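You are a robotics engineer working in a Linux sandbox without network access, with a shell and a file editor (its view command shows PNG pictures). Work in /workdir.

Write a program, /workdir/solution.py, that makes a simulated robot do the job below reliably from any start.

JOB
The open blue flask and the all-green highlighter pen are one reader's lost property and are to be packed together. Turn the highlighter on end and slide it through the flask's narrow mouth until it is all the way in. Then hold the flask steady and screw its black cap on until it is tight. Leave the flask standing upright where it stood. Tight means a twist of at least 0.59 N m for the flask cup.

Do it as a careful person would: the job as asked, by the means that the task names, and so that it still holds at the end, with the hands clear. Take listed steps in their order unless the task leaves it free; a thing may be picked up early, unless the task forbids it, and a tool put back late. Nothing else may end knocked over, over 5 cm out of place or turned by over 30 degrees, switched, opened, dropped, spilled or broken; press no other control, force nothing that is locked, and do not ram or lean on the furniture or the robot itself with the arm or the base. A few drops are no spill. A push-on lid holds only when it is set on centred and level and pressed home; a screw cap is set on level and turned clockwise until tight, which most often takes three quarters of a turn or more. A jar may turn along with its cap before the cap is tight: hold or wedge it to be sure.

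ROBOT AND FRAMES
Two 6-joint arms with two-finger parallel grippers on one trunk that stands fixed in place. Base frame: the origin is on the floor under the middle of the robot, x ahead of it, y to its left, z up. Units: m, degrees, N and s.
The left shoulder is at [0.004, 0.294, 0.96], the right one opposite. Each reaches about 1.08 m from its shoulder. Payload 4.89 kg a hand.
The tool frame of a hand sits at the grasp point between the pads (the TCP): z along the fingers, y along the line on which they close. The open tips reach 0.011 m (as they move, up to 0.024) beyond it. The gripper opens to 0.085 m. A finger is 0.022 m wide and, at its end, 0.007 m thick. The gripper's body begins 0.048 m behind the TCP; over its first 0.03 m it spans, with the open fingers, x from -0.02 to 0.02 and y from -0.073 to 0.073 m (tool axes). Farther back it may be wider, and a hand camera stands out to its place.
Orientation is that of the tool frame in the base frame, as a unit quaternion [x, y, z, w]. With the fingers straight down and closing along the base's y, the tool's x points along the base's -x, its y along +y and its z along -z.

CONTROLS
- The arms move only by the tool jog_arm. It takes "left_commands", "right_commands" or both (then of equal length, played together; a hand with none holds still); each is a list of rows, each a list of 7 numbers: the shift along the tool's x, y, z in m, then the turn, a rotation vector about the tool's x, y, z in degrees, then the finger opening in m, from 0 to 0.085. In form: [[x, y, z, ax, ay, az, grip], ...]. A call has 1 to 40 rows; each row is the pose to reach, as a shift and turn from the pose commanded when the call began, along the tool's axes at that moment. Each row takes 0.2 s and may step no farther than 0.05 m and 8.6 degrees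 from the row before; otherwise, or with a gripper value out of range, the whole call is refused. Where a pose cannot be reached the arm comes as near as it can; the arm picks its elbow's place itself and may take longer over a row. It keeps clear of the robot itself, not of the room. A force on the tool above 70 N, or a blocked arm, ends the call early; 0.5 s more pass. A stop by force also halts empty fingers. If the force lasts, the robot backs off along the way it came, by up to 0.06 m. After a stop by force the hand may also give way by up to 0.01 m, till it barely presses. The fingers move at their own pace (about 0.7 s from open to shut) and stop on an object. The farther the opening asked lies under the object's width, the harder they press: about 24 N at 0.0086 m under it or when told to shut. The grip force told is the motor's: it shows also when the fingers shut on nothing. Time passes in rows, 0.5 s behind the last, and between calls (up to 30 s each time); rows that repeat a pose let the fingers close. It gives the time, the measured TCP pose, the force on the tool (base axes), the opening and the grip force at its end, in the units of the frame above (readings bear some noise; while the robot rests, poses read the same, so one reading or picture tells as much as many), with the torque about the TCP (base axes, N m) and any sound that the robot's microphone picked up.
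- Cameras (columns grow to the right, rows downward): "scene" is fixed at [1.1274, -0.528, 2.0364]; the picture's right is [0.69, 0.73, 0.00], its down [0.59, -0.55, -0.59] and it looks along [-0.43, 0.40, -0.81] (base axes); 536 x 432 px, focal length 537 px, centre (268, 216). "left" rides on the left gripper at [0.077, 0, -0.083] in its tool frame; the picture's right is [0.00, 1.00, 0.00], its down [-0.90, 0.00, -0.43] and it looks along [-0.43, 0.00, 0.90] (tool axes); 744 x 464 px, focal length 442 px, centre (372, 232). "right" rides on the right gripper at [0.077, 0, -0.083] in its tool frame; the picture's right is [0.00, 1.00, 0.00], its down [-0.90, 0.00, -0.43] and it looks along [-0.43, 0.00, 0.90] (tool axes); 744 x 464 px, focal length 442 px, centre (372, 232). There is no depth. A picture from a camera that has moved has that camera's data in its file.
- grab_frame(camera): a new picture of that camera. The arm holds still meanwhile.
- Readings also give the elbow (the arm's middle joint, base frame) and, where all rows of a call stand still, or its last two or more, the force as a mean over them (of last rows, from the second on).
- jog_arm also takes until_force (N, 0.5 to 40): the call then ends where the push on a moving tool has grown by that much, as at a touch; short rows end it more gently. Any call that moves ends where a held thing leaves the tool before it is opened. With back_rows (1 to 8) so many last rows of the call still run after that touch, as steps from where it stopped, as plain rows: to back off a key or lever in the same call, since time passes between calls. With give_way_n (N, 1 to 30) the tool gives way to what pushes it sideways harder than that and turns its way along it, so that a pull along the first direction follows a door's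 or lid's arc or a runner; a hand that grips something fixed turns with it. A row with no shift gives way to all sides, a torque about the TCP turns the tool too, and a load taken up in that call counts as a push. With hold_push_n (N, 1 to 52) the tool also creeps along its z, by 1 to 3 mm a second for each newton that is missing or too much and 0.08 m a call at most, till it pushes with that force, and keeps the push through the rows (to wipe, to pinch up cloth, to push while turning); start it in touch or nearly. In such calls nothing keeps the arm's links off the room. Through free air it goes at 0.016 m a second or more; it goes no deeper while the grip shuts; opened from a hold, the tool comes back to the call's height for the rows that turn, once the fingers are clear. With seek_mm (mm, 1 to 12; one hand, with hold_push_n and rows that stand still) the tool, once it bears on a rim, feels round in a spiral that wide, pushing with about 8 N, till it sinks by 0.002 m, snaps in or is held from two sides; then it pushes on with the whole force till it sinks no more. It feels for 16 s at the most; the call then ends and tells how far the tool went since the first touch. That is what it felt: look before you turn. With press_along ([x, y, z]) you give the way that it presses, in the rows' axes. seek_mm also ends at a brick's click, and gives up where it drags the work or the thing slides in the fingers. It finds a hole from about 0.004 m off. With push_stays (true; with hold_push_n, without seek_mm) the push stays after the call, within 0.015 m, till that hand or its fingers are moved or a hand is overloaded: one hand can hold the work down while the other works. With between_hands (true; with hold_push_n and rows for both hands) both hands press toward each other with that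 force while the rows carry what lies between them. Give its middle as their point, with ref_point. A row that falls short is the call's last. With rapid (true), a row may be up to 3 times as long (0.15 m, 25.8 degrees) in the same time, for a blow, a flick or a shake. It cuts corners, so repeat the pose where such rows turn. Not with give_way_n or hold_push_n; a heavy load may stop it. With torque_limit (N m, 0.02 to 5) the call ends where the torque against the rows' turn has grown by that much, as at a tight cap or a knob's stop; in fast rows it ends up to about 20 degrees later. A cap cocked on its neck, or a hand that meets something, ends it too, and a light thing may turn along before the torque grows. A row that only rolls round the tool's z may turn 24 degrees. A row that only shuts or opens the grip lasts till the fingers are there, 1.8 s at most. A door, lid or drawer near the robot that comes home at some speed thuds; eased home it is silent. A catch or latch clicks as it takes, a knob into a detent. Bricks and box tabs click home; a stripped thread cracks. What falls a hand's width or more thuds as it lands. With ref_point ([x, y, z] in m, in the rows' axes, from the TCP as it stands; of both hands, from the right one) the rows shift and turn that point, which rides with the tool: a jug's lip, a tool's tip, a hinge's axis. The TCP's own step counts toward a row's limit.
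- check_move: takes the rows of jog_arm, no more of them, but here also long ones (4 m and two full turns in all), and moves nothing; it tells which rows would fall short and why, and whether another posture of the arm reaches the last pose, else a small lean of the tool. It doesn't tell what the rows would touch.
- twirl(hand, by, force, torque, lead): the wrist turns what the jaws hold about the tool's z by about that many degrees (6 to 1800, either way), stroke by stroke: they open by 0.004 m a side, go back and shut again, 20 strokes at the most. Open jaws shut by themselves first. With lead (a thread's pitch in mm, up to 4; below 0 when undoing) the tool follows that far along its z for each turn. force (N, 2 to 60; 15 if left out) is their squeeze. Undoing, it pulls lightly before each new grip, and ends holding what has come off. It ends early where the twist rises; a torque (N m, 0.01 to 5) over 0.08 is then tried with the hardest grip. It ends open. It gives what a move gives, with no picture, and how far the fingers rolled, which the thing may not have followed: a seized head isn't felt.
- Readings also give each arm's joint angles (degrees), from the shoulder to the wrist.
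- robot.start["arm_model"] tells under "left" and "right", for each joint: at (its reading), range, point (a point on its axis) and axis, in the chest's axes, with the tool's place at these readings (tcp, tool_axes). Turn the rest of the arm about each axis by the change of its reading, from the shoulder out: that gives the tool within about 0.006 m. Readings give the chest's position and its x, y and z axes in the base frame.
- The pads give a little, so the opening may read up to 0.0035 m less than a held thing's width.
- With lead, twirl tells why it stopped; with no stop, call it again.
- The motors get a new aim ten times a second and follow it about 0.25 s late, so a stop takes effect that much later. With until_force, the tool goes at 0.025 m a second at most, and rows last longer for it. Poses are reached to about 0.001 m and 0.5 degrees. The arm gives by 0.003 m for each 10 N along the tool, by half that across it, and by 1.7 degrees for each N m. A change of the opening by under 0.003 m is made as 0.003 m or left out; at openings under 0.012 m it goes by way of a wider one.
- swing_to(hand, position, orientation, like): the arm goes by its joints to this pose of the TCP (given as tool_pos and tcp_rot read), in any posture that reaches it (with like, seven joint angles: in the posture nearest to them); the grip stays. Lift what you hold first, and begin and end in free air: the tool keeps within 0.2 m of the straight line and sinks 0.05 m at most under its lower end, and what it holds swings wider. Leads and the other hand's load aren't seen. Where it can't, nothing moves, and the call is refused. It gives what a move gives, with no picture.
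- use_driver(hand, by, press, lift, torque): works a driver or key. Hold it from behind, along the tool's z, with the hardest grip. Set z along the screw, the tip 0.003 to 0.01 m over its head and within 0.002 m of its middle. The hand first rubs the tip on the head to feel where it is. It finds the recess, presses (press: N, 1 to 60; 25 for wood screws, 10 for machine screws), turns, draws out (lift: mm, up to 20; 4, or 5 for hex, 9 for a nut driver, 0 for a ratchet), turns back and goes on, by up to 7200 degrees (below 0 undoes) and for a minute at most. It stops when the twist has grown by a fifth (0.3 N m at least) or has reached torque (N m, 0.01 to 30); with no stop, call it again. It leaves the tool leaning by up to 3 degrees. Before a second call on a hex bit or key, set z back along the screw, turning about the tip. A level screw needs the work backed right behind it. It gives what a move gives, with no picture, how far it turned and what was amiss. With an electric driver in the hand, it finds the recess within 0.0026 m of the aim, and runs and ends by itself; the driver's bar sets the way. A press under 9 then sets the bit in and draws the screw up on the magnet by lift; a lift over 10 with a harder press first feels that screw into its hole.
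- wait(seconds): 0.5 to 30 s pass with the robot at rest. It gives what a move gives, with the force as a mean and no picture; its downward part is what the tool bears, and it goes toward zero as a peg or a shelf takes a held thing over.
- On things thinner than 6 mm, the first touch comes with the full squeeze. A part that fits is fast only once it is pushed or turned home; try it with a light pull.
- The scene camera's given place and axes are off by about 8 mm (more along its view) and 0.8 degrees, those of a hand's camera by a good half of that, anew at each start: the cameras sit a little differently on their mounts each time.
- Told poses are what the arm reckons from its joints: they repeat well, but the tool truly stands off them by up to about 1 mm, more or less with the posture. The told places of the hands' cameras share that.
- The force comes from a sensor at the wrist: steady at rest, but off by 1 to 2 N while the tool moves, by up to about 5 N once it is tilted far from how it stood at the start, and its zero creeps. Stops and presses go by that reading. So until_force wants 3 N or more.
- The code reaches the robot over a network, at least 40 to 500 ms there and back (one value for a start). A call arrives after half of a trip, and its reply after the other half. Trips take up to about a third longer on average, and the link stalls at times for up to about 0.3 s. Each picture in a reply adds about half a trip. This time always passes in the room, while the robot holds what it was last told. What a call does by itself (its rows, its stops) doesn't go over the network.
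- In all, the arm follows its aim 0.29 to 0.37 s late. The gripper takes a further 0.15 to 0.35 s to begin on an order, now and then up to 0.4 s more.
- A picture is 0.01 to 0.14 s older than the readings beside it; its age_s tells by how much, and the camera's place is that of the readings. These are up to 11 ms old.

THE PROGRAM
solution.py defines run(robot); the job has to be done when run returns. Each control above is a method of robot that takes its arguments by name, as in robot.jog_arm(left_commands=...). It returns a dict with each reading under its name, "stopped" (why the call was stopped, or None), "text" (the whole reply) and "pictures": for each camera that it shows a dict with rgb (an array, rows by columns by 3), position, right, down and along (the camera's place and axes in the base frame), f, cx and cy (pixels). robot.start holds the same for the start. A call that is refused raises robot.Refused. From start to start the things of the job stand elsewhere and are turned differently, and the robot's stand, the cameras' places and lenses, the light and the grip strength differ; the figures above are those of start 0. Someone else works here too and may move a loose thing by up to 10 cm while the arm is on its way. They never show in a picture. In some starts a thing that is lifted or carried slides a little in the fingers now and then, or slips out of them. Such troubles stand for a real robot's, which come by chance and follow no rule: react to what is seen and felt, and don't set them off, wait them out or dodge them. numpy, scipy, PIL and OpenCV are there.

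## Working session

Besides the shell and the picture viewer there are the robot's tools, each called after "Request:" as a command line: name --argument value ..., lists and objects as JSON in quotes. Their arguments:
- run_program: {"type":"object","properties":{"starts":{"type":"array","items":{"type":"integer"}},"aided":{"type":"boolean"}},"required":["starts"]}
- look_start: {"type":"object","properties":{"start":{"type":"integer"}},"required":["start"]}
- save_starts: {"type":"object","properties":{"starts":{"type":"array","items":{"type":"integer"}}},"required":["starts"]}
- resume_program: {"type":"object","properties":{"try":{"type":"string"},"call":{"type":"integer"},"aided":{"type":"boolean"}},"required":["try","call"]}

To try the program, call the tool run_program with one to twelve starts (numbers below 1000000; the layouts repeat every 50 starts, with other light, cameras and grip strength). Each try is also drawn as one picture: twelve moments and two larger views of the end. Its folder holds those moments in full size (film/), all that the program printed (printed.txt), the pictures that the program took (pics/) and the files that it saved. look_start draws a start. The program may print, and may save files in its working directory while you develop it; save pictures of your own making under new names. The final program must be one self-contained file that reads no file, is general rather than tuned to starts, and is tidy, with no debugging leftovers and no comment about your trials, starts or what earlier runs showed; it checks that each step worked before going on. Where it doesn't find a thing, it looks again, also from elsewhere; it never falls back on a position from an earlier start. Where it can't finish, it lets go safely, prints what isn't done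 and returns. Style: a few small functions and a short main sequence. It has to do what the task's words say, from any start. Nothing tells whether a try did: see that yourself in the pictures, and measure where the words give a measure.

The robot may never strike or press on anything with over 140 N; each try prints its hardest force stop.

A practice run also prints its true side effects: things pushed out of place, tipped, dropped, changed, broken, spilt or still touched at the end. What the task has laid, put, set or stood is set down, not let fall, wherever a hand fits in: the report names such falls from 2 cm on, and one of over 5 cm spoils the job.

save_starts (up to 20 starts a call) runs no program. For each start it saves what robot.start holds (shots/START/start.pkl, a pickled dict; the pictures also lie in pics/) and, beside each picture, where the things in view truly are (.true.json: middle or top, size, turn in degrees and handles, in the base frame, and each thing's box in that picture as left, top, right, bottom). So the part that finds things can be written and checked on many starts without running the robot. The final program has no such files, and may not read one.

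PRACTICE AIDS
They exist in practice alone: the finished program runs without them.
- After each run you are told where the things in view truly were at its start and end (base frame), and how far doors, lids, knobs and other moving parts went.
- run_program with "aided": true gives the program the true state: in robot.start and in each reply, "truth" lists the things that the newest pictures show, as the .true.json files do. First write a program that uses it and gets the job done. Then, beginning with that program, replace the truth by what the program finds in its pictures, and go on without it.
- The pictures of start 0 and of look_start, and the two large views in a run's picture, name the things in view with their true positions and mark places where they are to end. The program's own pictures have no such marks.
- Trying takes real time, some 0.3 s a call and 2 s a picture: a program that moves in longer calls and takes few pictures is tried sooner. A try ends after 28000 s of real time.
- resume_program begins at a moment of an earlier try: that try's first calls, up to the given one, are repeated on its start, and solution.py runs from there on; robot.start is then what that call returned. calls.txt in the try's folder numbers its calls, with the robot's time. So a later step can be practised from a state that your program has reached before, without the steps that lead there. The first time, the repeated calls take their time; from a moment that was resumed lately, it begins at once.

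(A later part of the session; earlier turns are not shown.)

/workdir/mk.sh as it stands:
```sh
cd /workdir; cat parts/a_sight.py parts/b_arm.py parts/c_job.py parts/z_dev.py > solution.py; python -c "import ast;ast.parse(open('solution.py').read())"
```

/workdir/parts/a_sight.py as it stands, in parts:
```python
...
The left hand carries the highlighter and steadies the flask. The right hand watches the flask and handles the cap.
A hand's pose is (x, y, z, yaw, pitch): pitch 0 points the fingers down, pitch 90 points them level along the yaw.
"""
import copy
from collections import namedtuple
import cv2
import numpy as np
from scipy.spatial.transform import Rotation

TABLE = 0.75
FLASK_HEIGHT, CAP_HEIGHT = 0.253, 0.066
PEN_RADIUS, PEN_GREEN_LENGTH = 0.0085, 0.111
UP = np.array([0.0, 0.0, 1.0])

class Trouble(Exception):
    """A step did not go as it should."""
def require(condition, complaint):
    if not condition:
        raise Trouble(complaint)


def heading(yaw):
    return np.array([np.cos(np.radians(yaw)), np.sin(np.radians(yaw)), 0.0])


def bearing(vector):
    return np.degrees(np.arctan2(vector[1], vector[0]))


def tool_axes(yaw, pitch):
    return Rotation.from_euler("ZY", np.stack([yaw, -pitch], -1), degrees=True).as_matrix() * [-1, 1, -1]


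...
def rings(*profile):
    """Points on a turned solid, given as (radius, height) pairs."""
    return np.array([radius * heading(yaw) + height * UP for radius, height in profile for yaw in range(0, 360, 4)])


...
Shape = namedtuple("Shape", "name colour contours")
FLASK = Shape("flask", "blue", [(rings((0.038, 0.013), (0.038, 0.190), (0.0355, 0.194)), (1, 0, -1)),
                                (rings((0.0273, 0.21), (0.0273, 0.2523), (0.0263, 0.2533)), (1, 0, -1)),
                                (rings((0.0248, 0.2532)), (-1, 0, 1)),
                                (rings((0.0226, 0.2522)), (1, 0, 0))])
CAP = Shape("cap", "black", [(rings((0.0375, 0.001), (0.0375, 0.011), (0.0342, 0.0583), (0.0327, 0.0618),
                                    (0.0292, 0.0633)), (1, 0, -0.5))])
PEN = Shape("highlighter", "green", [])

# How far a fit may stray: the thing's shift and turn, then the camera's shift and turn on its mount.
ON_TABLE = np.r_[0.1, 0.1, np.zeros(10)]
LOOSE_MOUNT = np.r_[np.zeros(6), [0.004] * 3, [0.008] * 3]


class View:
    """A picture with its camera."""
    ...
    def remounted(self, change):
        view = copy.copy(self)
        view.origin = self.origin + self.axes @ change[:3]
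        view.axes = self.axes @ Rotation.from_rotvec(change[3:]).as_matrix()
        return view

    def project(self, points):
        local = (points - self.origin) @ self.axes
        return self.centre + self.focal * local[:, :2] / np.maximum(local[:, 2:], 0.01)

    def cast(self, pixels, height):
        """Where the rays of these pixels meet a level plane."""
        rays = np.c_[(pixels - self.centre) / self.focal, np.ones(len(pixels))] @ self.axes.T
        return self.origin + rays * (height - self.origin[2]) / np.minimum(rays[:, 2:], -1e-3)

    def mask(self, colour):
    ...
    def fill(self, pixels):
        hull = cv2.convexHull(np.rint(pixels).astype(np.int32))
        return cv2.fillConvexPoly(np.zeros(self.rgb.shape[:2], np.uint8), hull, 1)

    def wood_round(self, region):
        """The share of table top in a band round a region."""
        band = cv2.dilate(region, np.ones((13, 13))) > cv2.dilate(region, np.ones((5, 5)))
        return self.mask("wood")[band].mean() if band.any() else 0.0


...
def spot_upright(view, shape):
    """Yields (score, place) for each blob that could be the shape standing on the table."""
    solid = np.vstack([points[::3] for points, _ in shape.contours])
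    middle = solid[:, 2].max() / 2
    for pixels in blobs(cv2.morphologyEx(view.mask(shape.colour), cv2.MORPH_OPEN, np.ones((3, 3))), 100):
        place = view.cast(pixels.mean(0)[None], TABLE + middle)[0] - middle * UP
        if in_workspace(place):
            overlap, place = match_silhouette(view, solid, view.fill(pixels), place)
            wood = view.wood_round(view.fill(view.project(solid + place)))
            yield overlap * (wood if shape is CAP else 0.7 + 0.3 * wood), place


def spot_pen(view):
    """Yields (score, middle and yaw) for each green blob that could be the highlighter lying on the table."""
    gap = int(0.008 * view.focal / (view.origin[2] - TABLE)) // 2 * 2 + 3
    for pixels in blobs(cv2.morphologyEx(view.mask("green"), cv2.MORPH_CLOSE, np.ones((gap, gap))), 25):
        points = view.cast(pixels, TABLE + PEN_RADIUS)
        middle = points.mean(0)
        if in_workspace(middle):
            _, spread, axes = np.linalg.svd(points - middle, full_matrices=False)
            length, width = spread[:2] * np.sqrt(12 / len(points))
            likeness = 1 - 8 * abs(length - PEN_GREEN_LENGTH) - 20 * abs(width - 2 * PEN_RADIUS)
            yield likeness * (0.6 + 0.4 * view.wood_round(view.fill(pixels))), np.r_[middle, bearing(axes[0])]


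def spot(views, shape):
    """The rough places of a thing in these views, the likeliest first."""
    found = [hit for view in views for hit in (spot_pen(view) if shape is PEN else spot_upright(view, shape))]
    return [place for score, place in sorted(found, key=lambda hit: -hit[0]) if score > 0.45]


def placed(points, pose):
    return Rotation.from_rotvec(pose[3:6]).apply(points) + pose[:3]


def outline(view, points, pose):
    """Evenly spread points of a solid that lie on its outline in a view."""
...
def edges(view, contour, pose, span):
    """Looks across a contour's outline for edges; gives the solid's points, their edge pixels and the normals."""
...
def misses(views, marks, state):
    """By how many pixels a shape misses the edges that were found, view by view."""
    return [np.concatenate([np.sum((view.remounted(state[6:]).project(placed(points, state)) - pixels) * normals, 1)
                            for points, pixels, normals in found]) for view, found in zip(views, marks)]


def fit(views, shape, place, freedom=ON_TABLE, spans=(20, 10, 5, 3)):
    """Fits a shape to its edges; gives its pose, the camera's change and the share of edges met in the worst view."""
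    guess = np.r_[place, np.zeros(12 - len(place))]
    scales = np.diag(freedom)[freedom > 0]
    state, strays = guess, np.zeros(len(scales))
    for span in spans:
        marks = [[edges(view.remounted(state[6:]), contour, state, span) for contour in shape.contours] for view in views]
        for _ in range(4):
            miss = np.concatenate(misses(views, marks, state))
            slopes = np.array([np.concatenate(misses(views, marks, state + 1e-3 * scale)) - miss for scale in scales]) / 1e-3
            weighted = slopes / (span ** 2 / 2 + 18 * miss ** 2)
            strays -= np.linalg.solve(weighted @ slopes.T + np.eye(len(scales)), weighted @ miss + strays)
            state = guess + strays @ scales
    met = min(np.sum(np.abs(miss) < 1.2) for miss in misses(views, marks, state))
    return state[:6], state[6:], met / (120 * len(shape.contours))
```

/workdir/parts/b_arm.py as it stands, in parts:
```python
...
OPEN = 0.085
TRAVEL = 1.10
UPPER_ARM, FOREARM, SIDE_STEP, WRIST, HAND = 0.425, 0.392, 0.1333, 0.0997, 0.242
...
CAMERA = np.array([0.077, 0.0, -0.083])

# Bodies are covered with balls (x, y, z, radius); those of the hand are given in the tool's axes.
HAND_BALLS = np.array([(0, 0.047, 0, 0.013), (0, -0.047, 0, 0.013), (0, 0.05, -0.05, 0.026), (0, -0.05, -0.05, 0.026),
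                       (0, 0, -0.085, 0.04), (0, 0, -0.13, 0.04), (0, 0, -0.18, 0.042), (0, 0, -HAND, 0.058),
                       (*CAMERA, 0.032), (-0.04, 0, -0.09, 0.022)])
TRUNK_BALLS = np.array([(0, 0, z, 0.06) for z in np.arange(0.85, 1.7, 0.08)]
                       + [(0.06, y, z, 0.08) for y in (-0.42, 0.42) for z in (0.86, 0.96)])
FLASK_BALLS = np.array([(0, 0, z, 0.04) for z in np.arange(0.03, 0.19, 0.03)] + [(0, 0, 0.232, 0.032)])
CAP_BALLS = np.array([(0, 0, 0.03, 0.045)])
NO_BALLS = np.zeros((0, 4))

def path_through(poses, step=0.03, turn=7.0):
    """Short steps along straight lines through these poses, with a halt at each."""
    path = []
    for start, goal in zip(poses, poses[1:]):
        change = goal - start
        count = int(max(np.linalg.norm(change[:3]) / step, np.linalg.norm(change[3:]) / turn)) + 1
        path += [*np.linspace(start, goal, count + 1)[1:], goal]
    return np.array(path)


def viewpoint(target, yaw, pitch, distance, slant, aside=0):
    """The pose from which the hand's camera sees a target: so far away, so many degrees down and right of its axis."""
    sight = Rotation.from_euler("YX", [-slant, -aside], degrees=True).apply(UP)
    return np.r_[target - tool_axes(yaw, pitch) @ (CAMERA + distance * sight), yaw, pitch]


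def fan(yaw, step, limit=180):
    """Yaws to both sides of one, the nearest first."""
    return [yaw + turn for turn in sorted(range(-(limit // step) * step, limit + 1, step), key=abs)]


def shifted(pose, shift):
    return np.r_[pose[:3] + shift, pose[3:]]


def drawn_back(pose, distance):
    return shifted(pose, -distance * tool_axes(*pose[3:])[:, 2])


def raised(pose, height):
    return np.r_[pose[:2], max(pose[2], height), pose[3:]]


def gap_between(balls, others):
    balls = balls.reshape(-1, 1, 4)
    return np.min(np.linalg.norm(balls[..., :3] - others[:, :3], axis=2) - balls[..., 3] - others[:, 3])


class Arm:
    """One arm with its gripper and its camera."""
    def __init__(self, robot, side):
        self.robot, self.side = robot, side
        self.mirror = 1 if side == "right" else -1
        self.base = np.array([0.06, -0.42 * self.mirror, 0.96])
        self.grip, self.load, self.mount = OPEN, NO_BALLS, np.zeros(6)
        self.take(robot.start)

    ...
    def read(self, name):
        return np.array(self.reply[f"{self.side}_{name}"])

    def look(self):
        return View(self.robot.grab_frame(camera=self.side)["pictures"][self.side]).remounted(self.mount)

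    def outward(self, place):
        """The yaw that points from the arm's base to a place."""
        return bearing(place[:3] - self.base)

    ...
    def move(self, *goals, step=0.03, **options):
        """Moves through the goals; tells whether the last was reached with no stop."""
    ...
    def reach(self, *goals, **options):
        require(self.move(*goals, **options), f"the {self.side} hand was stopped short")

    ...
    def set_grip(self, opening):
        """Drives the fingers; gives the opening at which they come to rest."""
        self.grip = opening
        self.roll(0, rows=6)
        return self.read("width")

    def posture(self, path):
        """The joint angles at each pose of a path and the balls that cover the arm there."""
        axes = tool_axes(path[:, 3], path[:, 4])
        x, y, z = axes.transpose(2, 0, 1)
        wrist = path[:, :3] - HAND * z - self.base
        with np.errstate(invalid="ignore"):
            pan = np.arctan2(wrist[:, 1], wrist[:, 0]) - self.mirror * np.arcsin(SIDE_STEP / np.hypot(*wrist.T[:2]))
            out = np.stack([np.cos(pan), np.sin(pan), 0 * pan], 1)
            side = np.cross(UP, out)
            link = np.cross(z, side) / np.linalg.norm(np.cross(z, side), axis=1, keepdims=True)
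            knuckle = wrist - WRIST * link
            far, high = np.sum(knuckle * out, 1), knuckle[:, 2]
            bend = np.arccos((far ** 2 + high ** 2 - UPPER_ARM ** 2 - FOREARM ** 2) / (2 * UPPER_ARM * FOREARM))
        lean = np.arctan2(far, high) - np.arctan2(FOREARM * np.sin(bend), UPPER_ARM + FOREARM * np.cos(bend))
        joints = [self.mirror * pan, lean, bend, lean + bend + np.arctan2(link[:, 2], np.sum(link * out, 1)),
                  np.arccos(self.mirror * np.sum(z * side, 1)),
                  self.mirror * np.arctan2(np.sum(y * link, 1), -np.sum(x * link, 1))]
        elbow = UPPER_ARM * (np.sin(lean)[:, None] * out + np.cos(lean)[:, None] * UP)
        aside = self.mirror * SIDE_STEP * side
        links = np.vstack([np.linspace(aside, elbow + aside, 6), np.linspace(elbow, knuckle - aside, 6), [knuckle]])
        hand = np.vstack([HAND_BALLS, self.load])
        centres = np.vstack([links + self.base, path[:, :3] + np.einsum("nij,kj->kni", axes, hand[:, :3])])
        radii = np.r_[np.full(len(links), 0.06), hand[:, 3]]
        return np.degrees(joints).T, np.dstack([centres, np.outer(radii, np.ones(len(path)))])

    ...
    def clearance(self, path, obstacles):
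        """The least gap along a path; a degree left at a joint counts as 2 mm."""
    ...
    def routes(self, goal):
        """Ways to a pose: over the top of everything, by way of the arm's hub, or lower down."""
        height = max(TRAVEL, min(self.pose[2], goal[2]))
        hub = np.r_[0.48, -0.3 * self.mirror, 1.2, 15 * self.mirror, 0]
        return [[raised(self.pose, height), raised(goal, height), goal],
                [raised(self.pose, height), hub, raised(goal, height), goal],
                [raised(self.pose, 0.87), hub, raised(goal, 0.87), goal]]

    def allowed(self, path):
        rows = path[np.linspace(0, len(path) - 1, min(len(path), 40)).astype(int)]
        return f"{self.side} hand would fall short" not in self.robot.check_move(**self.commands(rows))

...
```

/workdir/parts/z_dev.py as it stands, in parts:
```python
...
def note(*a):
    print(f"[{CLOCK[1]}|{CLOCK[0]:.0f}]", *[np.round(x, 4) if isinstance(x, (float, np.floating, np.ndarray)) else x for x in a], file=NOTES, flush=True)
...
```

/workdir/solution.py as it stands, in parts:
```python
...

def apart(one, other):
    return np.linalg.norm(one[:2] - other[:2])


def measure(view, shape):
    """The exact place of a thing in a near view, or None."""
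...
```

```bash
cd /workdir; cat > tpen.py <<'E'
import pickle,glob,time,numpy as np
exec(open('parts/a_sight.py').read())
np.set_printoptions(precision=1,suppress=True,linewidth=200)
PEN=Shape("highlighter","green",[(rings((0.0075,-0.0555),(0.0084,-0.053),(0.0084,0.053),(0.0075,0.0555)),(1,-2,1))])
def turned(shape,rot): return shape._replace(contours=[(rot.apply(p),m) for p,m in shape.contours])
from PIL import Image
tiles=[]
for d in sorted(glob.glob('runs/016_start*')):
    L=pickle.load(open(d+'/log.pkl','rb'))
    for i,l in enumerate(L[:-1]):
        if l['cam']=='right' and 'pack_pen/approach/see_again' in l['tag'] and L[i+1]['cam']=='left':
            r=l['reply']; R=Rotation.from_quat(r['left_tcp_rot']).as_matrix(); p=np.array(r['left_tool_pos'])
            views=[View(L[i+1]['pic']),View(l['pic']).remounted(l['mount'])]
            T=[t for t in (L[i+1]['truth'] or [])+(l['truth'] or []) if t['name']=='highlighter'][0]
            g=p+R@[0,0,0.0205]-0.022*UP
            out=d[9:]+' truth '+str((np.array(T['centre'])-g)*1000)
            for vs in (views,views[:1],views[1:]):
                t0=time.time()
                pose,_,sh=fit(vs,PEN,g,np.r_[[0.01]*3,0.2,0.2,np.zeros(7)],(40,20,10,5,3))
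                out+=f' | {(pose[:3]-g)*1000} {np.degrees(pose[3:5])} {sh:.2f}'
                if vs is views: P=pose
            print(out)
            for v,pic in zip(views,(L[i+1],l)):
                im=pic['pic']['rgb'].copy()
                for q in v.project(placed(outline(v,PEN.contours[0][0],P),P)): cv2.circle(im,tuple(np.rint(q).astype(int)),1,(255,255,0),-1)
                tiles.append(cv2.resize(im,(496,310)))
tiles=tiles[:16]
Image.fromarray(np.vstack([np.hstack(tiles[k:k+4]) for k in range(0,16,4)])).save('m.png')
E
python tpen.py
```

```text
start0 truth [-0.1  0.1  5. ] | [-0.7 -3.9  3.8] [-0.8 -1.8] 0.51 | [-0.1 -4.5  4. ] [ 0.6 -0.2] 0.61 | [1.2 3.2 5.6] [-2.8 -1.6] 0.83
start1 truth [ 3.4 -3.8  9. ] | [ 3.6 -0.9  1.4] [2.9 1.6] 0.42 | [ 5.  -2.4  7.3] [2.1 1.1] 0.54 | [ 5.2  4.5 -0.6] [0.8 2.3] 0.87
start10 truth [-0.6  0.8 65.1] | [ 0.7  0.5 -1.5] [-4.2 -0.3] 0.23 | [ 3.5 -2.5 -1.7] [-2.7  1.5] 0.22 | [-0.1 -0.1  0.6] [-0.  -0.6] 0.25
start11 truth [0.2 0.6 6.2] | [ 3.3 -4.3  3.8] [-2.4 -4.3] 0.12 | [ 7.2 -3.4  3.4] [-5.5  0.8] 0.58 | [-0.4  3.4  9.5] [-4.6  0.5] 0.80
start2 truth [-0.4  0.6 12. ] | [-1.1 -4.7  8.9] [ 0.7 -0.7] 0.28 | [  2.6 -11.1   7.3] [2.8 1.1] 0.48 | [2.2 7.  3.3] [-2.4  0.5] 0.85
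start4 truth [ 0.6 -2.6  9.1] | [ 1.4 -1.7  4.7] [-4.2 -1.7] 0.40 | [ 2.5 -3.8  4.9] [-0.4  0.2] 0.46 | [3.5 5.3 0.8] [-5.8 -1.1] 0.84
start5 truth [-0.4  0.1 12.8] | [0.3 1.9 5.5] [0.6 0.4] 0.23 | [ 4.  -3.8  7.3] [-0.5  0.8] 0.51 | [1.9 7.6 3.6] [-2.3  1.3] 0.81
start6 truth [ 0.1 -0.3  2.5] | [2.4 4.7 2.7] [ 0. -2.] 0.26 | [ 8.6 -4.6  3.8] [-4.2 -4.1] 0.47 | [1.3 2.2 4.1] [-0.4 -1.4] 0.70
start7 truth [0.1 0.2 4.9] | [-0.3 -3.8  8.7] [-0.4 -0. ] 0.29 | [ 3.5 -8.4  4.3] [-10.3  -5.1] 0.47 | [1.5 1.5 7.8] [-4.1  0.7] 0.85
start8 truth [ 0.5 -0.3 10.1] | [0.7 3.4 4.9] [-0.3 -0.1] 0.39 | [-0.9  4.2  6.4] [3.3 4.8] 0.41 | [2.  7.7 1.1] [-2.8  0.7] 0.84
start9 truth [ 0.3  0.3 10.1] | [-0.7 -4.1  6.7] [1.2 0.4] 0.53 | [-0.9 -3.8  7. ] [3.  1.3] 0.51 | [2.1 6.4 1.8] [-0.3  0.4] 0.80
```

View /workdir/m.png

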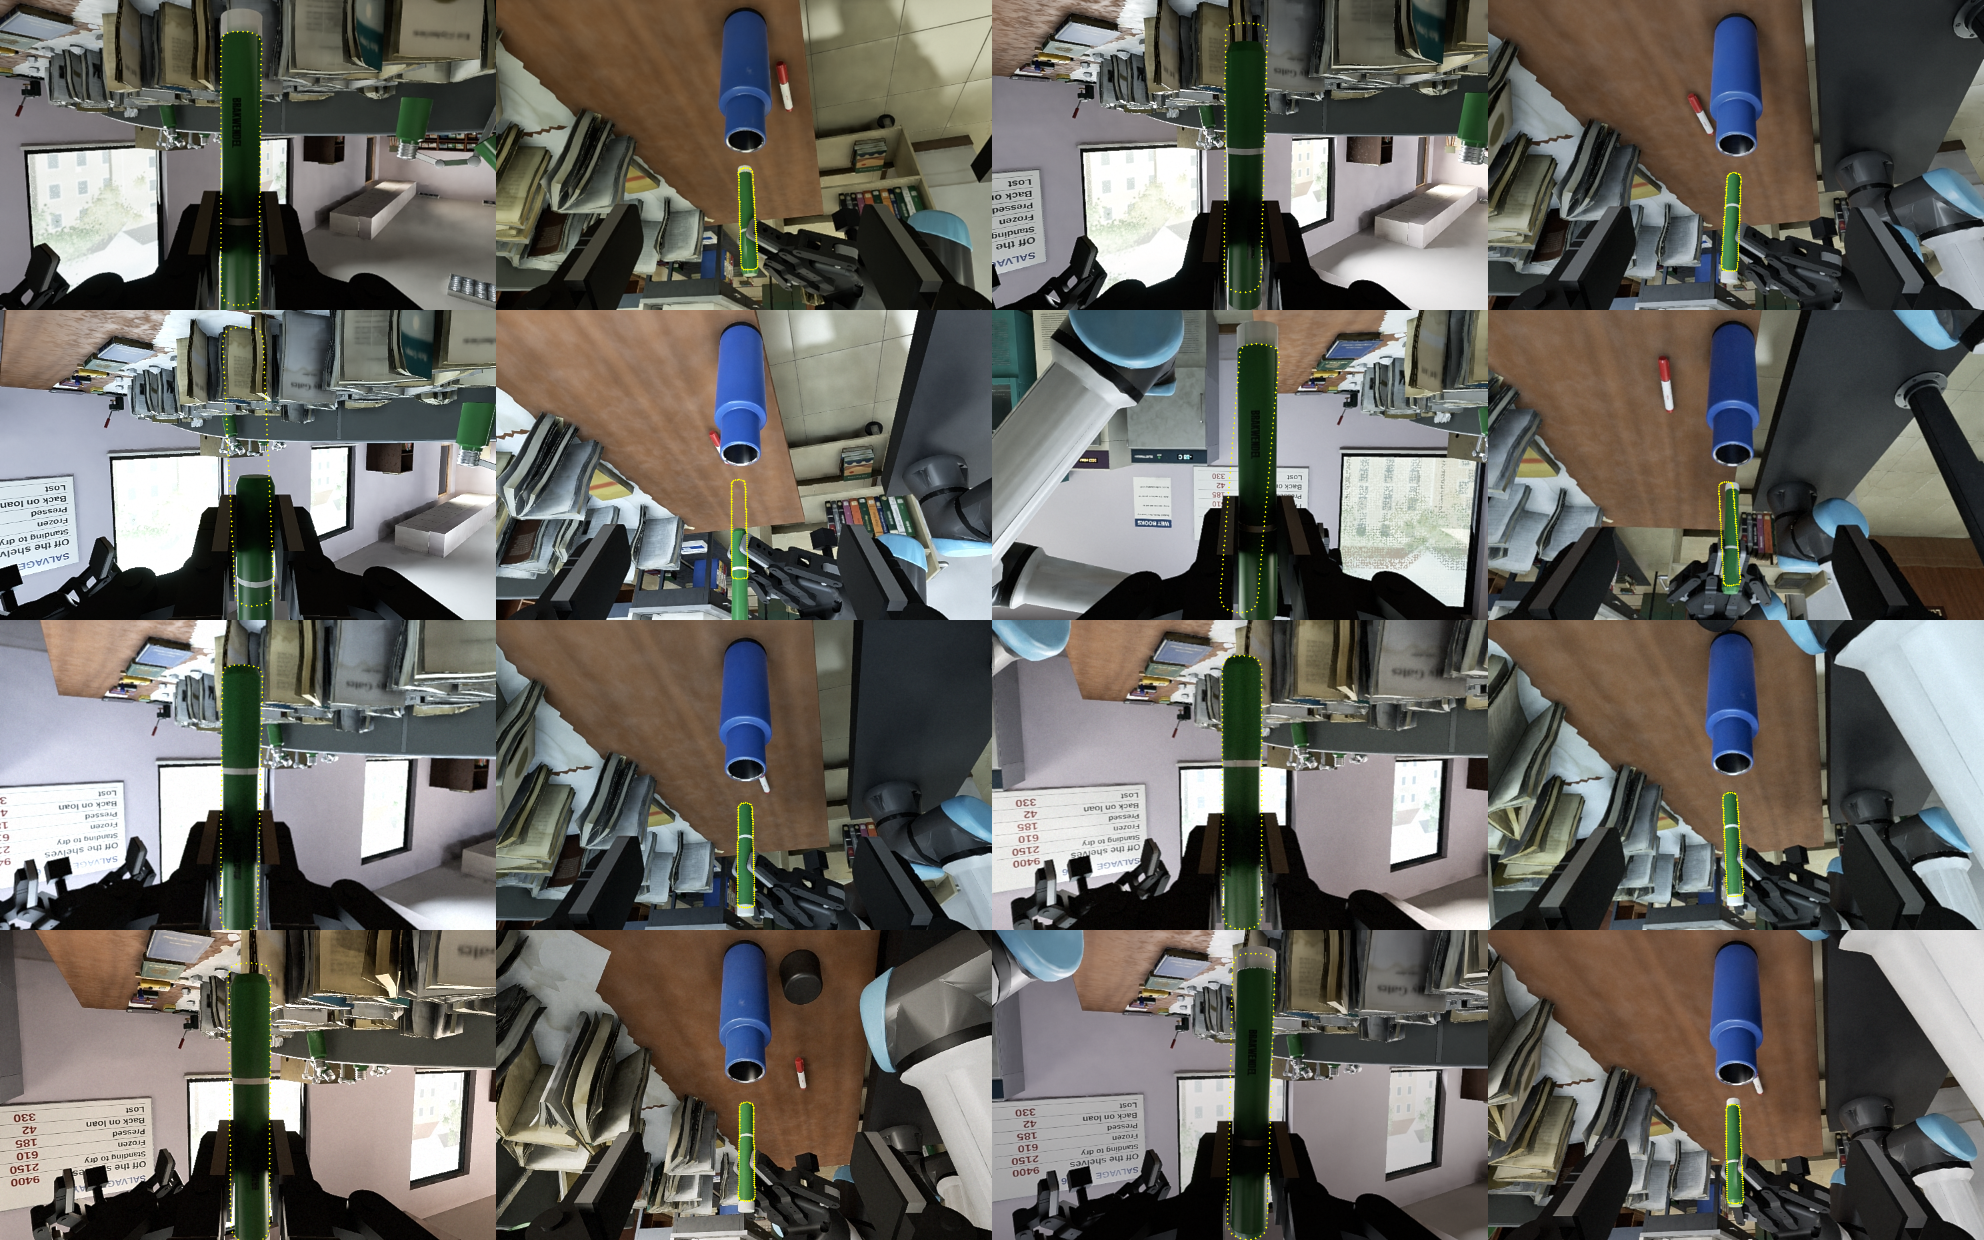

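```bash
cd /workdir; cat > tin.py <<'E'
import pickle,glob,time,numpy as np
exec(open('parts/a_sight.py').read())
from PIL import Image
tiles=[]
for d in sorted(glob.glob('runs/016_start*')):
    L=pickle.load(open(d+'/log.pkl','rb'))
    for l in L:
        if 'take_cap/find' in l['tag'] or 'set_cap_on' in l['tag']:
            T=[t for t in l['truth'] or [] if t['name']=='vacuum flask']
            if not T: continue
            v=View(l['pic']); c=v.project(np.array([T[0]['centre']])+0.126*UP)[0]
            if not (60<c[0]<680 and 40<c[1]<420): continue
            s=70 if 'set_cap' in l['tag'] else 45
            im=cv2.getRectSubPix(l['pic']['rgb'],(2*s,2*s),tuple(c))
            tiles.append(cv2.resize((255*(im/255.)**0.6).astype(np.uint8),(200,200)))
tiles=tiles[:24]; tiles+= [tiles[0]*0]*(24-len(tiles))
Image.fromarray(np.vstack([np.hstack(tiles[k:k+8]) for k in range(0,24,8)])).save('m.png')
E
python tin.py
```

```text
(no output)
```

View /workdir/m.png

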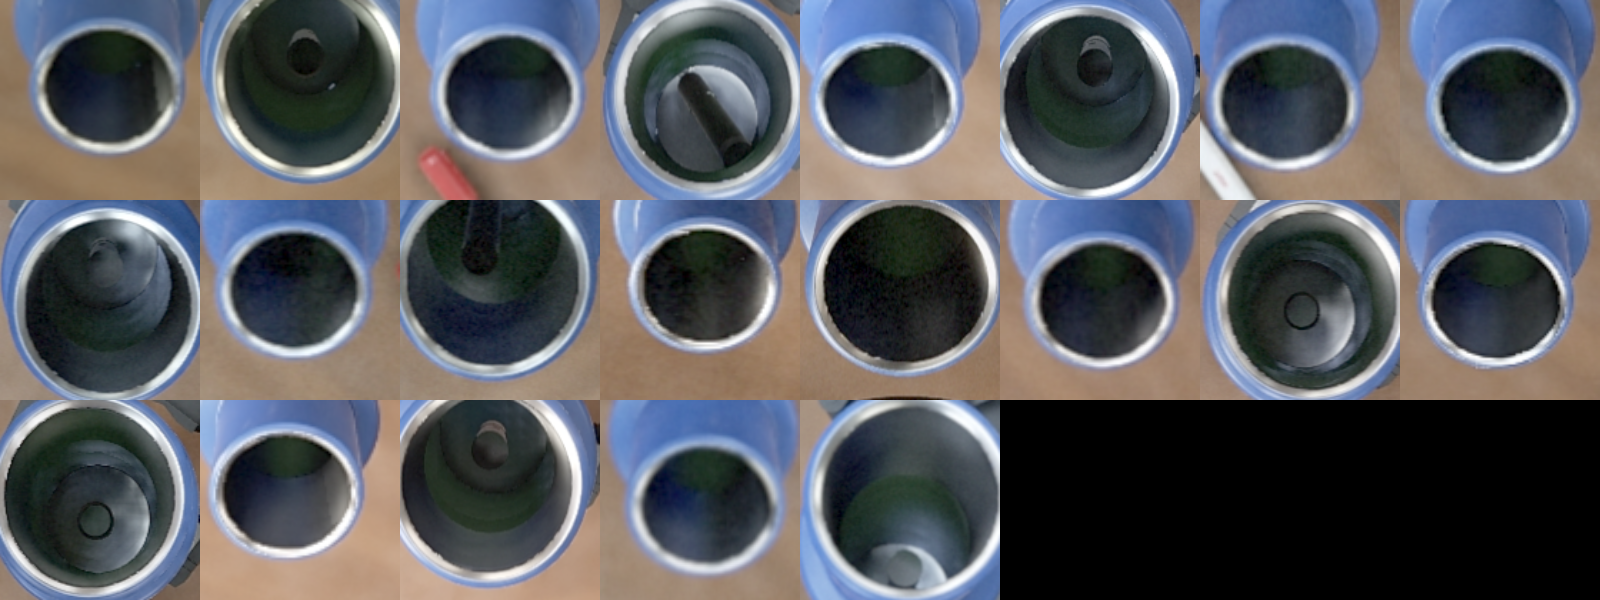

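```bash
cd /workdir; cat > tin2.py <<'E'
import pickle,glob,time,numpy as np
exec(open('parts/a_sight.py').read())
for d in sorted(glob.glob('runs/016_start*')):
    L=pickle.load(open(d+'/log.pkl','rb')); out=d[9:].ljust(8); prev=None
    for l in L:
        if l['cam']!='right': continue
        T=[t for t in l['truth'] or [] if t['name']=='vacuum flask']
        if not T: continue
        v=View(l['pic']).remounted(l['mount']); px=v.project(rings((0.019,0.127))+T[0]['centre'])
        if px.min()<0 or px[:,0].max()>743 or px[:,1].max()>463: continue
        m=v.fill(px)>0
        r,g,b=cv2.GaussianBlur(v.rgb,(0,0),2)[m].T+4
        tag=l['tag'].split()[1].split('/'); tag=tag[0][:4]+tag[-1][:4]
        out+=f' {tag} {np.percentile(g/np.maximum(r,b),95):.2f}'
    print(out)
E
python tin2.py
```

```text
start0   get_look 1.03 get_cali 1.05 get_cali 1.02 get_cali 1.02 packsee_ 1.06 packpack 2.25 takelook 1.60 clossee_ 1.07 holdsee_ 1.07 closset_ 1.64
start1   get_look 0.90 get_cali 0.99 get_cali 0.85 get_cali 0.98 packsee_ 0.95 packpack 1.76 takelook 1.25 clossee_ 0.97 holdsee_ 0.98 closset_ 1.32
start10  get_look 0.92 get_cali 0.94 get_cali 0.95 get_cali 0.98 packsee_ 0.94 packpack 1.67 takelook 1.37 clossee_ 0.95 holdsee_ 0.96 closset_ 1.34
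start11  get_look 0.91 get_cali 0.98 get_cali 0.94 get_cali 0.97 packsee_ 0.93 packpack 1.89 takelook 1.29
start12  get_look 0.76 get_cali 0.93 get_cali 0.84 get_cali 0.93
start2   get_look 0.96 get_cali 0.93 get_cali 0.89 get_cali 0.96 packsee_ 0.94 packpack 1.80 takelook 1.36 clossee_ 0.97 holdsee_ 0.97 closset_ 1.18
start4   get_look 0.96 get_cali 0.99 get_cali 0.97 get_cali 0.95 packsee_ 0.97 packpack 1.89 takelook 1.09 takelook 0.97 clossee_ 0.98 holdsee_ 1.00 closset_ 1.41
start5   get_look 1.01 get_cali 1.00 get_cali 1.01 get_cali 1.00 packsee_ 1.00 packpack 2.03 takelook 1.49 takelook 1.02 clossee_ 1.00 holdsee_ 0.99 closset_ 1.51
start6   get_look 0.94 get_cali 0.94 get_cali 0.94 get_cali 0.94 packsee_ 0.99 packpack 1.97 takelook 1.56 clossee_ 0.98 holdsee_ 0.98 closset_ 1.30
start7   get_look 0.96 get_cali 0.98 get_cali 0.96 get_cali 1.00 packsee_ 0.96 packpack 2.04 takelook 1.50 clossee_ 0.98 holdsee_ 0.98 closset_ 1.51
start8   get_look 0.98 get_cali 0.97 get_cali 0.98 get_cali 0.96 packsee_ 0.98 packpack 1.89 takelook 1.43 clossee_ 0.98 holdsee_ 0.99 closset_ 1.41
start9   get_look 0.89 get_cali 0.94 get_cali 0.88 get_cali 0.96 packsee_ 0.94 packpack 1.75 takelook 1.38 clossee_ 0.94 holdsee_ 0.94 closset_ 1.38
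```

```bash
cd /workdir; mkdir -p old; cp -r parts old/parts_v1; python - <<'E'
s=open('parts/a_sight.py').read()
def rep(a,b):
    global s
    assert s.count(a)==1,a
    s=s.replace(a,b)
rep('''A hand's pose is (x, y, z, yaw, pitch): pitch 0 points the fingers down, pitch 90 points them level along the yaw.
''','''A hand's pose is (x, y, z, yaw, pitch): pitch 0 points the fingers down, pitch 90 points them level along the yaw.
A thing's place is (x, y, z, yaw, tip): the point under its middle, and how far its top is tipped toward the yaw.
''')
rep('''import numpy as np
from scipy.spatial''','''import numpy as np
from scipy.linalg import block_diag
from scipy.spatial''')
rep('''FLASK_HEIGHT, CAP_HEIGHT = 0.253, 0.066
''','''FLASK_HEIGHT = 0.253
CAP_SLID_ON, CAP_SCREWED_ON = 0.204, 0.199
''')
rep('''def tool_axes(''','''def apart(one, other):
    return np.linalg.norm(one[:2] - other[:2])


def tool_axes(''')
rep('''PEN = Shape("highlighter", "green", [])

# How far a fit may stray: the thing's shift and turn, then the camera's shift and turn on its mount.
ON_TABLE = np.r_[0.1, 0.1, np.zeros(10)]
LOOSE_MOUNT = np.r_[np.zeros(6), [0.004] * 3, [0.008] * 3]
''','''CAPPED_FLASK = Shape("flask", "blue", [FLASK.contours[0], (CAP.contours[0][0] + CAP_SCREWED_ON * UP, (1, 0, -0.5))])
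PEN = Shape("highlighter", "green", [(rings((0.0075, -0.0555), (0.0084, -0.053), (0.0084, 0.053), (0.0075, 0.0555)),
                                      (1, -2, 1))])


def laid(shape, place):
    """The shape tipped over as at a place."""
    if not place[4]:
        return shape
    points, mix = shape.contours[0]
    points = Rotation.from_euler("ZY", place[3:], degrees=True).apply(points)
    foot = np.r_[(points.min(0) + points.max(0))[:2] / 2, points[:, 2].min()]
    return shape._replace(contours=[(points - foot, mix)])
''')
rep('''    def wood_round(self, region):''','''    def greenness(self, points):
        """How far green outweighs red and blue in the greenest part of what these points enclose."""
        red, green, blue = cv2.GaussianBlur(self.rgb, (0, 0), 2)[self.fill(self.project(points)) > 0].T + 4
        return np.percentile(green / np.maximum(red, blue), 95)

    def wood_round(self, region):''')
rep('''            yield overlap * (wood if shape is CAP else 0.7 + 0.3 * wood), place''','''            yield overlap * (wood if shape is CAP else 0.7 + 0.3 * wood), np.r_[place, 0, 0]''')
rep('''"""Yields (score, middle and yaw) for each''','''"""Yields (score, place) for each''')
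rep('''            yield likeness * (0.6 + 0.4 * view.wood_round(view.fill(pixels))), np.r_[middle, bearing(axes[0])]''','''            wood = view.wood_round(view.fill(pixels))
            yield likeness * (0.6 + 0.4 * wood), np.r_[middle[:2], TABLE, bearing(axes[0]), 90]''')
a=s.index('def fit(')
s=s[:a]+'''def leeway(shifts, turns=(), mount=()):
    """The ways in which a fit may stray: the thing's shifts and turns, and changes of the camera on its mount."""
    return block_diag(np.reshape(shifts, (-1, 3)), np.reshape(turns, (-1, 3)), np.reshape(mount, (-1, 6)))


def fit(views, shape, position, ways, spans=(20, 10, 5, 3)):
    """Fits a shape to its edges; gives its pose, the camera's change and the share of edges met in the worst view."""
    guess = np.r_[position[:3], np.zeros(9)]
    state, strays = guess, np.zeros(len(ways))
    for span in spans:
        marks = [[edges(view.remounted(state[6:]), contour, state, span) for contour in shape.contours] for view in views]
        for _ in range(4):
            miss = np.concatenate(misses(views, marks, state))
            slopes = np.array([np.concatenate(misses(views, marks, state + 1e-3 * way)) - miss for way in ways]) / 1e-3
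            weighted = slopes / (span ** 2 / 2 + 18 * miss ** 2)
            strays -= np.linalg.solve(weighted @ slopes.T + np.eye(len(ways)), weighted @ miss + strays)
            state = guess + strays @ ways
    met = min(np.sum(np.abs(miss) < 1.2) for miss in misses(views, marks, state))
    return state[:6], state[6:], met / (120 * len(shape.contours))


def refine(view, shape, place):
    """Fits a thing on the table from a rough place; gives the share of edges met and the exact place."""
    lying = place[4] % 180 != 0
    ways = leeway(np.diag([0.1, 0.1, 0.005]), 0.3 * UP) if lying else leeway(0.1 * LEVEL)
    pose, _, share = fit([view], laid(shape, place), place, ways)
    return share, np.r_[pose[:2], TABLE, place[3] + np.degrees(pose[5]), place[4]]


def measure(view, shape):
    """The exact place of a thing in a near view, or None. The cap may lie any way up."""
    for rough in spot([view], shape)[:2]:
        lies = [(0, 0), (0, 180), *((yaw, 94) for yaw in range(0, 360, 30))] if shape is CAP else [rough[3:]]
        share, place = max((refine(view, shape, np.r_[rough[:3], lie]) for lie in lies), key=lambda hit: hit[0])
        note("measure", shape.name, place, share)
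        if share > 0.35:
            return place
    return None


def clutter_round(view, shape, place):
    """Balls over whatever hides the table near a thing: low ones for all, columns for what is bulky and behind it."""
    thing = view.fill(view.project(laid(shape, place).contours[0][0] + place[:3]))
    hidden = ((view.mask("wood") | cv2.dilate(thing, np.ones((15, 15)))) == 0).astype(np.uint8)
    low, bulky = (view.cast(np.argwhere(cv2.erode(hidden, np.ones((size, size)))[::step, ::step])[:, ::-1] * step, TABLE)
                  for size, step in ((5, 6), (41, 20)))
    balls = [(*foot[:2], TABLE + 0.01, 0.002) for foot in low if apart(foot, place) < 0.08]
    balls += [(*foot[:2], TABLE + height, 0.03) for foot in bulky for height in np.arange(0.03, 0.24, 0.045)
              if apart(foot, place) < 0.2 and foot[0] > place[0] - 0.03]
    return np.reshape(balls, (-1, 4))
'''
rep('''UP = np.array([0.0, 0.0, 1.0])''','''UP, LEVEL = np.eye(3)[2], np.eye(3)[:2]''')
open('parts/a_sight.py','w').write(s)

s=open('parts/b_arm.py').read()
rep('''# Bodies are covered with balls (x, y, z, radius); those of the hand are given in the tool's axes.
HAND_BALLS = np.array([(0, 0.047, 0, 0.013), (0, -0.047, 0, 0.013), (0, 0.05, -0.05, 0.026), (0, -0.05, -0.05, 0.026),
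                       (0, 0, -0.085, 0.04), (0, 0, -0.13, 0.04), (0, 0, -0.18, 0.042), (0, 0, -HAND, 0.058),
                       (*CAMERA, 0.032), (-0.04, 0, -0.09, 0.022)])
''','''# Bodies are covered with balls (x, y, z, radius); those of the hand are given in the tool's axes.
HAND_BALLS = np.array([(0, 0, -0.085, 0.04), (0, 0, -0.13, 0.04), (0, 0, -0.18, 0.042), (0, 0, -HAND, 0.058),
                       (*CAMERA, 0.032), (-0.04, 0, -0.09, 0.022)])
''')
rep('''def path_through(''','''def finger_balls(opening):
    tip = (0, opening / 2 + 0.0045, 0.012 - 0.14 * opening, 0.013)
    knuckle = (0, 0.03 + 0.235 * opening, -0.05, 0.026)
    return np.array([tip, knuckle, tip, knuckle]) * [[1, side, 1, 1] for side in (1, 1, -1, -1)]


def path_through(''')
rep('''    return np.r_[target - tool_axes''','''    return np.r_[target[:3] - tool_axes''')
rep('''    return np.min(np.linalg.norm(balls[..., :3] - others[:, :3], axis=2) - balls[..., 3] - others[:, 3])''','''    return np.min(np.linalg.norm(balls[..., :3] - others[:, :3], axis=2) - balls[..., 3] - others[:, 3], initial=1.0)''')
rep('''        self.grip, self.load, self.mount = OPEN, NO_BALLS, np.zeros(6)
''','''        self.grip, self.mount = OPEN, np.zeros(6)
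        self.load, self.taken_at = NO_BALLS, None
''')
rep('''        hand = np.vstack([HAND_BALLS, self.load])''','''        hand = np.vstack([HAND_BALLS, finger_balls(max(self.grip, self.read("width"))), self.load])''')
rep('''        """Ways to a pose: over the top of everything, by way of the arm's hub, or lower down."""
        height = max(TRAVEL, min(self.pose[2], goal[2]))
''','''        """Ways to a pose: straight if it is near, else over the top of everything; by way of the arm's hub; lower down."""
        height = 0 if apart(self.pose, goal) < 0.03 else max(TRAVEL, min(self.pose[2], goal[2]))
''')
rep('''                [raised(self.pose, height), hub, raised(goal, height), goal],''','''                [raised(self.pose, TRAVEL), hub, raised(goal, TRAVEL), goal],''')
a=s.index('    def go(')
s=s[:a]+'''    def go(self, options, obstacles, work_obstacles, clutter):
        """Picks the first roomy one of several moves, each a list of poses, goes to its beginning and returns it."""
        plans = []
        for order, poses in enumerate(options):
            work = path_through([poses[0], *poses])
            room = min(0.03, self.clearance(work, work_obstacles))
            if room <= 0:
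                continue
            cost = 0.012 * order / len(options) - 2 * min(0, gap_between(self.balls(*poses), clutter))
            for rank, route in enumerate(self.routes(poses[0])):
                way = path_through([self.pose, *route])
                gap = min(room, self.clearance(way[2:], obstacles) + 0.01)
                if gap > 0:
                    plans.append((cost + 0.012 * rank - gap, route, poses, np.vstack([way, work])))
        for _, route, poses, path in sorted(plans, key=lambda plan: plan[0])[:25]:
            if self.allowed(path):
                self.reach(*route)
                return poses
        raise Trouble(f"the {self.side} hand finds no clear way")
'''
open('parts/b_arm.py','w').write(s)
E
cat > parts/c_job.py <<'E'


# ---------------------------------------------------------------- the job

PEN_OPENING = 0.04
CAP_GRIP, FLASK_GRIP = 0.034, 0.13
WIDTHS = {"highlighter": (0.012, 0.022), "cap": (0.064, 0.08), "flask": (0.068, 0.08)}
TIGHT = 0.8
ATTEMPTS = 6
SWEEP = [(0.35, 0.0), (0.7, 0.0), (0.7, -0.35), (0.35, -0.35), (0.45, -0.6), (0.5, 0.25)]


def at_height(place, height):
    return np.r_[place[:2], TABLE + height]


class Job:
    """Both arms, and what is known of the things on the table."""

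    def __init__(self, robot):
        self.robot = robot
        self.left, self.right = Arm(robot, "left"), Arm(robot, "right")
        self.flask_shape, self.clutter = FLASK, NO_BALLS
        self.empty_green, self.pen_was_carried = None, False
        views = [View(picture) for picture in robot.start["pictures"].values()]
        self.places = {shape.name: found[0] for shape in (FLASK, CAP, PEN) if (found := spot(views, shape))}

    # -------- getting about

    def obstacles(self, arm, but=None):
        balls = [(self.left if arm is self.right else self.right).balls()]
        for name, cover in (("flask", FLASK_BALLS), ("cap", CAP_BALLS)):
            if name != but and name in self.places:
                balls.append(cover + np.r_[self.places[name][:3], 0])
        return np.vstack(balls)

    def go(self, arm, options, touching=None, keep_out=NO_BALLS):
        work_obstacles = np.vstack([self.obstacles(arm, but=touching), keep_out])
        return arm.go(options, self.obstacles(arm), work_obstacles, self.clutter)

    def park(self, arm):
        self.go(arm, [[np.r_[0.42, -0.5 * arm.mirror, 1.18, 0, 0]]])

    # -------- looking

    def look_down_on(self, arm, target):
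        self.go(arm, [[viewpoint(target, yaw, pitch, 0.47, 20)]
                      for pitch in (0, 20, -20) for yaw in fan(arm.outward(target), 45)])
        return arm.look()

    def leads(self, shape, arm):
        """Yields places where a thing may be: where it last was, where the room's camera shows it, then a sweep."""
        if shape.name in self.places:
            yield self.places[shape.name]
        self.park(arm)
        yield from spot([View(self.robot.grab_frame(camera="scene")["pictures"]["scene"])], shape)[:2]
        for x, y in SWEEP:
            yield from spot([self.look_down_on(arm, np.array([x, y * arm.mirror, TABLE]))], shape)[:1]

    def find(self, shape, arm):
        for lead in self.leads(shape, arm):
            for _ in range(3):
                view = self.look_down_on(arm, at_height(lead, 0.12 if shape.name == "flask" else 0))
                place = measure(view, shape)
                if place is None:
                    break
                if apart(place, lead) < 0.05:
                    self.places[shape.name] = place
                    self.clutter = NO_BALLS if shape.name == "flask" else clutter_round(view, shape, place)
                    return place
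                lead = place
        raise Trouble(f"the {shape.name} is not to be seen")

    def see_again(self, shape, arm):
        """Measures a thing from where the hand stands; gives its new place."""
        place = measure(arm.look(), shape)
        require(place is not None, f"the {shape.name} is no longer where it was")
        self.places[shape.name] = place
        return place

    def calibrate(self):
        """Learns how the right camera sits on its mount, from views of the flask's mouth from three sides."""
        arm, flask, views = self.right, self.places["flask"], []
        mouth = at_height(flask, FLASK_HEIGHT)
        for turn, slant, aside in ((120, 14, 25), (0, 7, 0), (-120, 14, -25)):
            self.go(arm, [[viewpoint(mouth, arm.outward(flask) + turn * part, pitch, 0.21 + pitch / 400, slant, aside)]
                          for part in (1, 0.7, 0.4) for pitch in (0, 15, 30, 45)])
            views.append(arm.look())
        ways = leeway(0.1 * LEVEL, mount=np.diag([0.004] * 3 + [0.008] * 3))
        pose, change, share = fit(views, FLASK, flask, ways, (30, 20, 10, 5, 3))
        note("calibrate", pose[:3], change, share)
        require(share > 0.5, "the views of the flask do not agree")
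        self.places["flask"], arm.mount = np.r_[pose[:3], 0, 0], arm.mount + change

    def watch_flask(self, aside=0):
        """Stands the right hand aside, with its camera on the flask."""
        flask = self.places["flask"]
        self.go(self.right, [[viewpoint(at_height(flask, 0.16), yaw, pitch, 0.45, 14, aside)]
                             for pitch in (30, 45) for yaw in fan(75, 20, 100)], keep_out=[(*flask[:2], 1.12, 0.1)])

    def look_into_flask(self):
        """How green the flask is inside, where the steel mirrors what it holds."""
        flask = self.find(FLASK, self.right)
        self.go(self.right, [[viewpoint(at_height(flask, FLASK_HEIGHT), yaw, pitch, 0.25, 12 - pitch)]
                             for pitch in (0, -15, -30) for yaw in fan(self.right.outward(flask), 30)])
        green = self.right.look().greenness(rings((0.019, FLASK_HEIGHT)) + flask[:3])
        note("green", green)
        return green

    # -------- taking hold and letting go

    def approach(self, arm, shape, camera, options):
        """Takes a hand to the beginning of a move at a thing, and looks that the thing is still there."""
        for _ in range(4):
            before = self.places[shape.name]
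            poses = self.go(arm, options(before), touching=shape.name)
            place = self.see_again(shape, camera)
            require(place[4] == before[4], f"the {shape.name} does not lie as it did")
            if apart(place, before) < 0.012 and abs(np.sin(np.radians(place[3] - before[3]))) < 0.07:
                return [shifted(pose, place[:3] - before[:3]) for pose in poses]
        raise Trouble(f"the {shape.name} does not stay put")

    def check_unmoved(self, shape, camera):
        share, place = refine(camera.look(), shape, self.places[shape.name])
        note("unmoved", shape.name, share, place - self.places[shape.name])
        require(share > 0.15 and apart(place, self.places[shape.name]) < 0.015, f"the {shape.name} has been moved")

    def grasp(self, arm, shape, camera, options):
        """Feels its way round a thing, looks that it is still there and shuts the fingers on it."""
        poses = self.approach(arm, shape, camera, options)
        if not arm.move(*poses, until_force=4):
            require(np.linalg.norm(arm.pose[:3] - poses[-1][:3]) < 0.02, f"something is in the way of the {shape.name}")
            arm.move(drawn_back(arm.pose, 0.002))
        self.check_unmoved(shape, camera)
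        arm.set_grip(0.0)
        note("grasp", shape.name, arm.read("width"))
        self.check_held(arm, shape)
        arm.taken_at = arm.pose

    def check_held(self, arm, shape):
        least, most = WIDTHS[shape.name]
        require(least < arm.read("width") < most, f"the {shape.name} is not in the fingers")

    def pick_up(self, arm, shape, options, balls):
        """Grasps and lifts a thing; its balls, given about its place, then ride with the hand."""
        self.grasp(arm, shape, arm, options)
        arm.load = np.c_[(balls[:, :3] + self.places[shape.name][:3] - arm.pose[:3]) @ arm.axes, balls[:, 3]]
        del self.places[shape.name]
        arm.reach(shifted(arm.pose, 0.06 * UP), step=0.015)
        self.check_held(arm, shape)

    def release(self, arm):
        """Opens the fingers where they are and takes the hand clear."""
        arm.load, arm.taken_at = NO_BALLS, None
        arm.set_grip(PEN_OPENING if arm.read("width") < 0.045 else OPEN)
        arm.move(drawn_back(arm.pose, 0.07), step=0.015)
        self.park(arm)
        arm.set_grip(OPEN)

    def put_back(self, arm):
        """Sets down what a hand still carries where it was taken up, and takes the hand clear."""
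        if len(arm.load):
            arm.move(shifted(arm.pose, 0.07 * UP), step=0.015)
            if arm.set_grip(0.0) > 0.008:
                self.go(arm, [[shifted(arm.taken_at, 0.08 * UP)]])
                arm.move(arm.taken_at, until_force=3)
        self.release(arm)

    # -------- the flask

    def get_bearings(self):
        self.park(self.left)
        self.empty_green = self.look_into_flask()
        self.calibrate()

    def flask_grips(self, flask):
        grips = [np.r_[at_height(flask, FLASK_GRIP) - 0.005 * heading(yaw), yaw, pitch]
                 for pitch in (70, 60) for yaw in fan(self.left.outward(flask), 15, 105)]
        return [[drawn_back(grip, 0.09), grip] for grip in grips]

    def hold_flask(self):
        self.watch_flask(aside=-24)
        self.see_again(self.flask_shape, self.right)
        self.grasp(self.left, self.flask_shape, self.right, self.flask_grips)

    # -------- the highlighter

    def pen_grips(self, pen):
        """The leaning fingers take the pen at its middle, else toward the end that is to be on top."""
        options = []
        for lean, offset in ((20, 0.003), (20, 0.028), (40, 0.003), (40, 0.028)):
            for yaw in sorted(pen[3] + np.arange(-360, 361, 180), key=lambda yaw: abs(yaw - self.left.outward(pen))):
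                height = 0.0275 if lean == 20 else 0.0265
                back = (height - PEN_RADIUS) * np.tan(np.radians(lean))
                grip = np.r_[at_height(pen, height) + (offset + back) * heading(yaw), yaw, -lean]
                options.append([viewpoint(at_height(pen, PEN_RADIUS), yaw, -lean, 0.22, 22), drawn_back(grip, 0.03), grip])
        return options

    def take_pen(self):
        self.park(self.right)
        pen = self.find(PEN, self.left)
        self.left.set_grip(PEN_OPENING)
        self.pick_up(self.left, PEN, self.pen_grips, pen_balls)

E
echo
```

```text
(no output)
```

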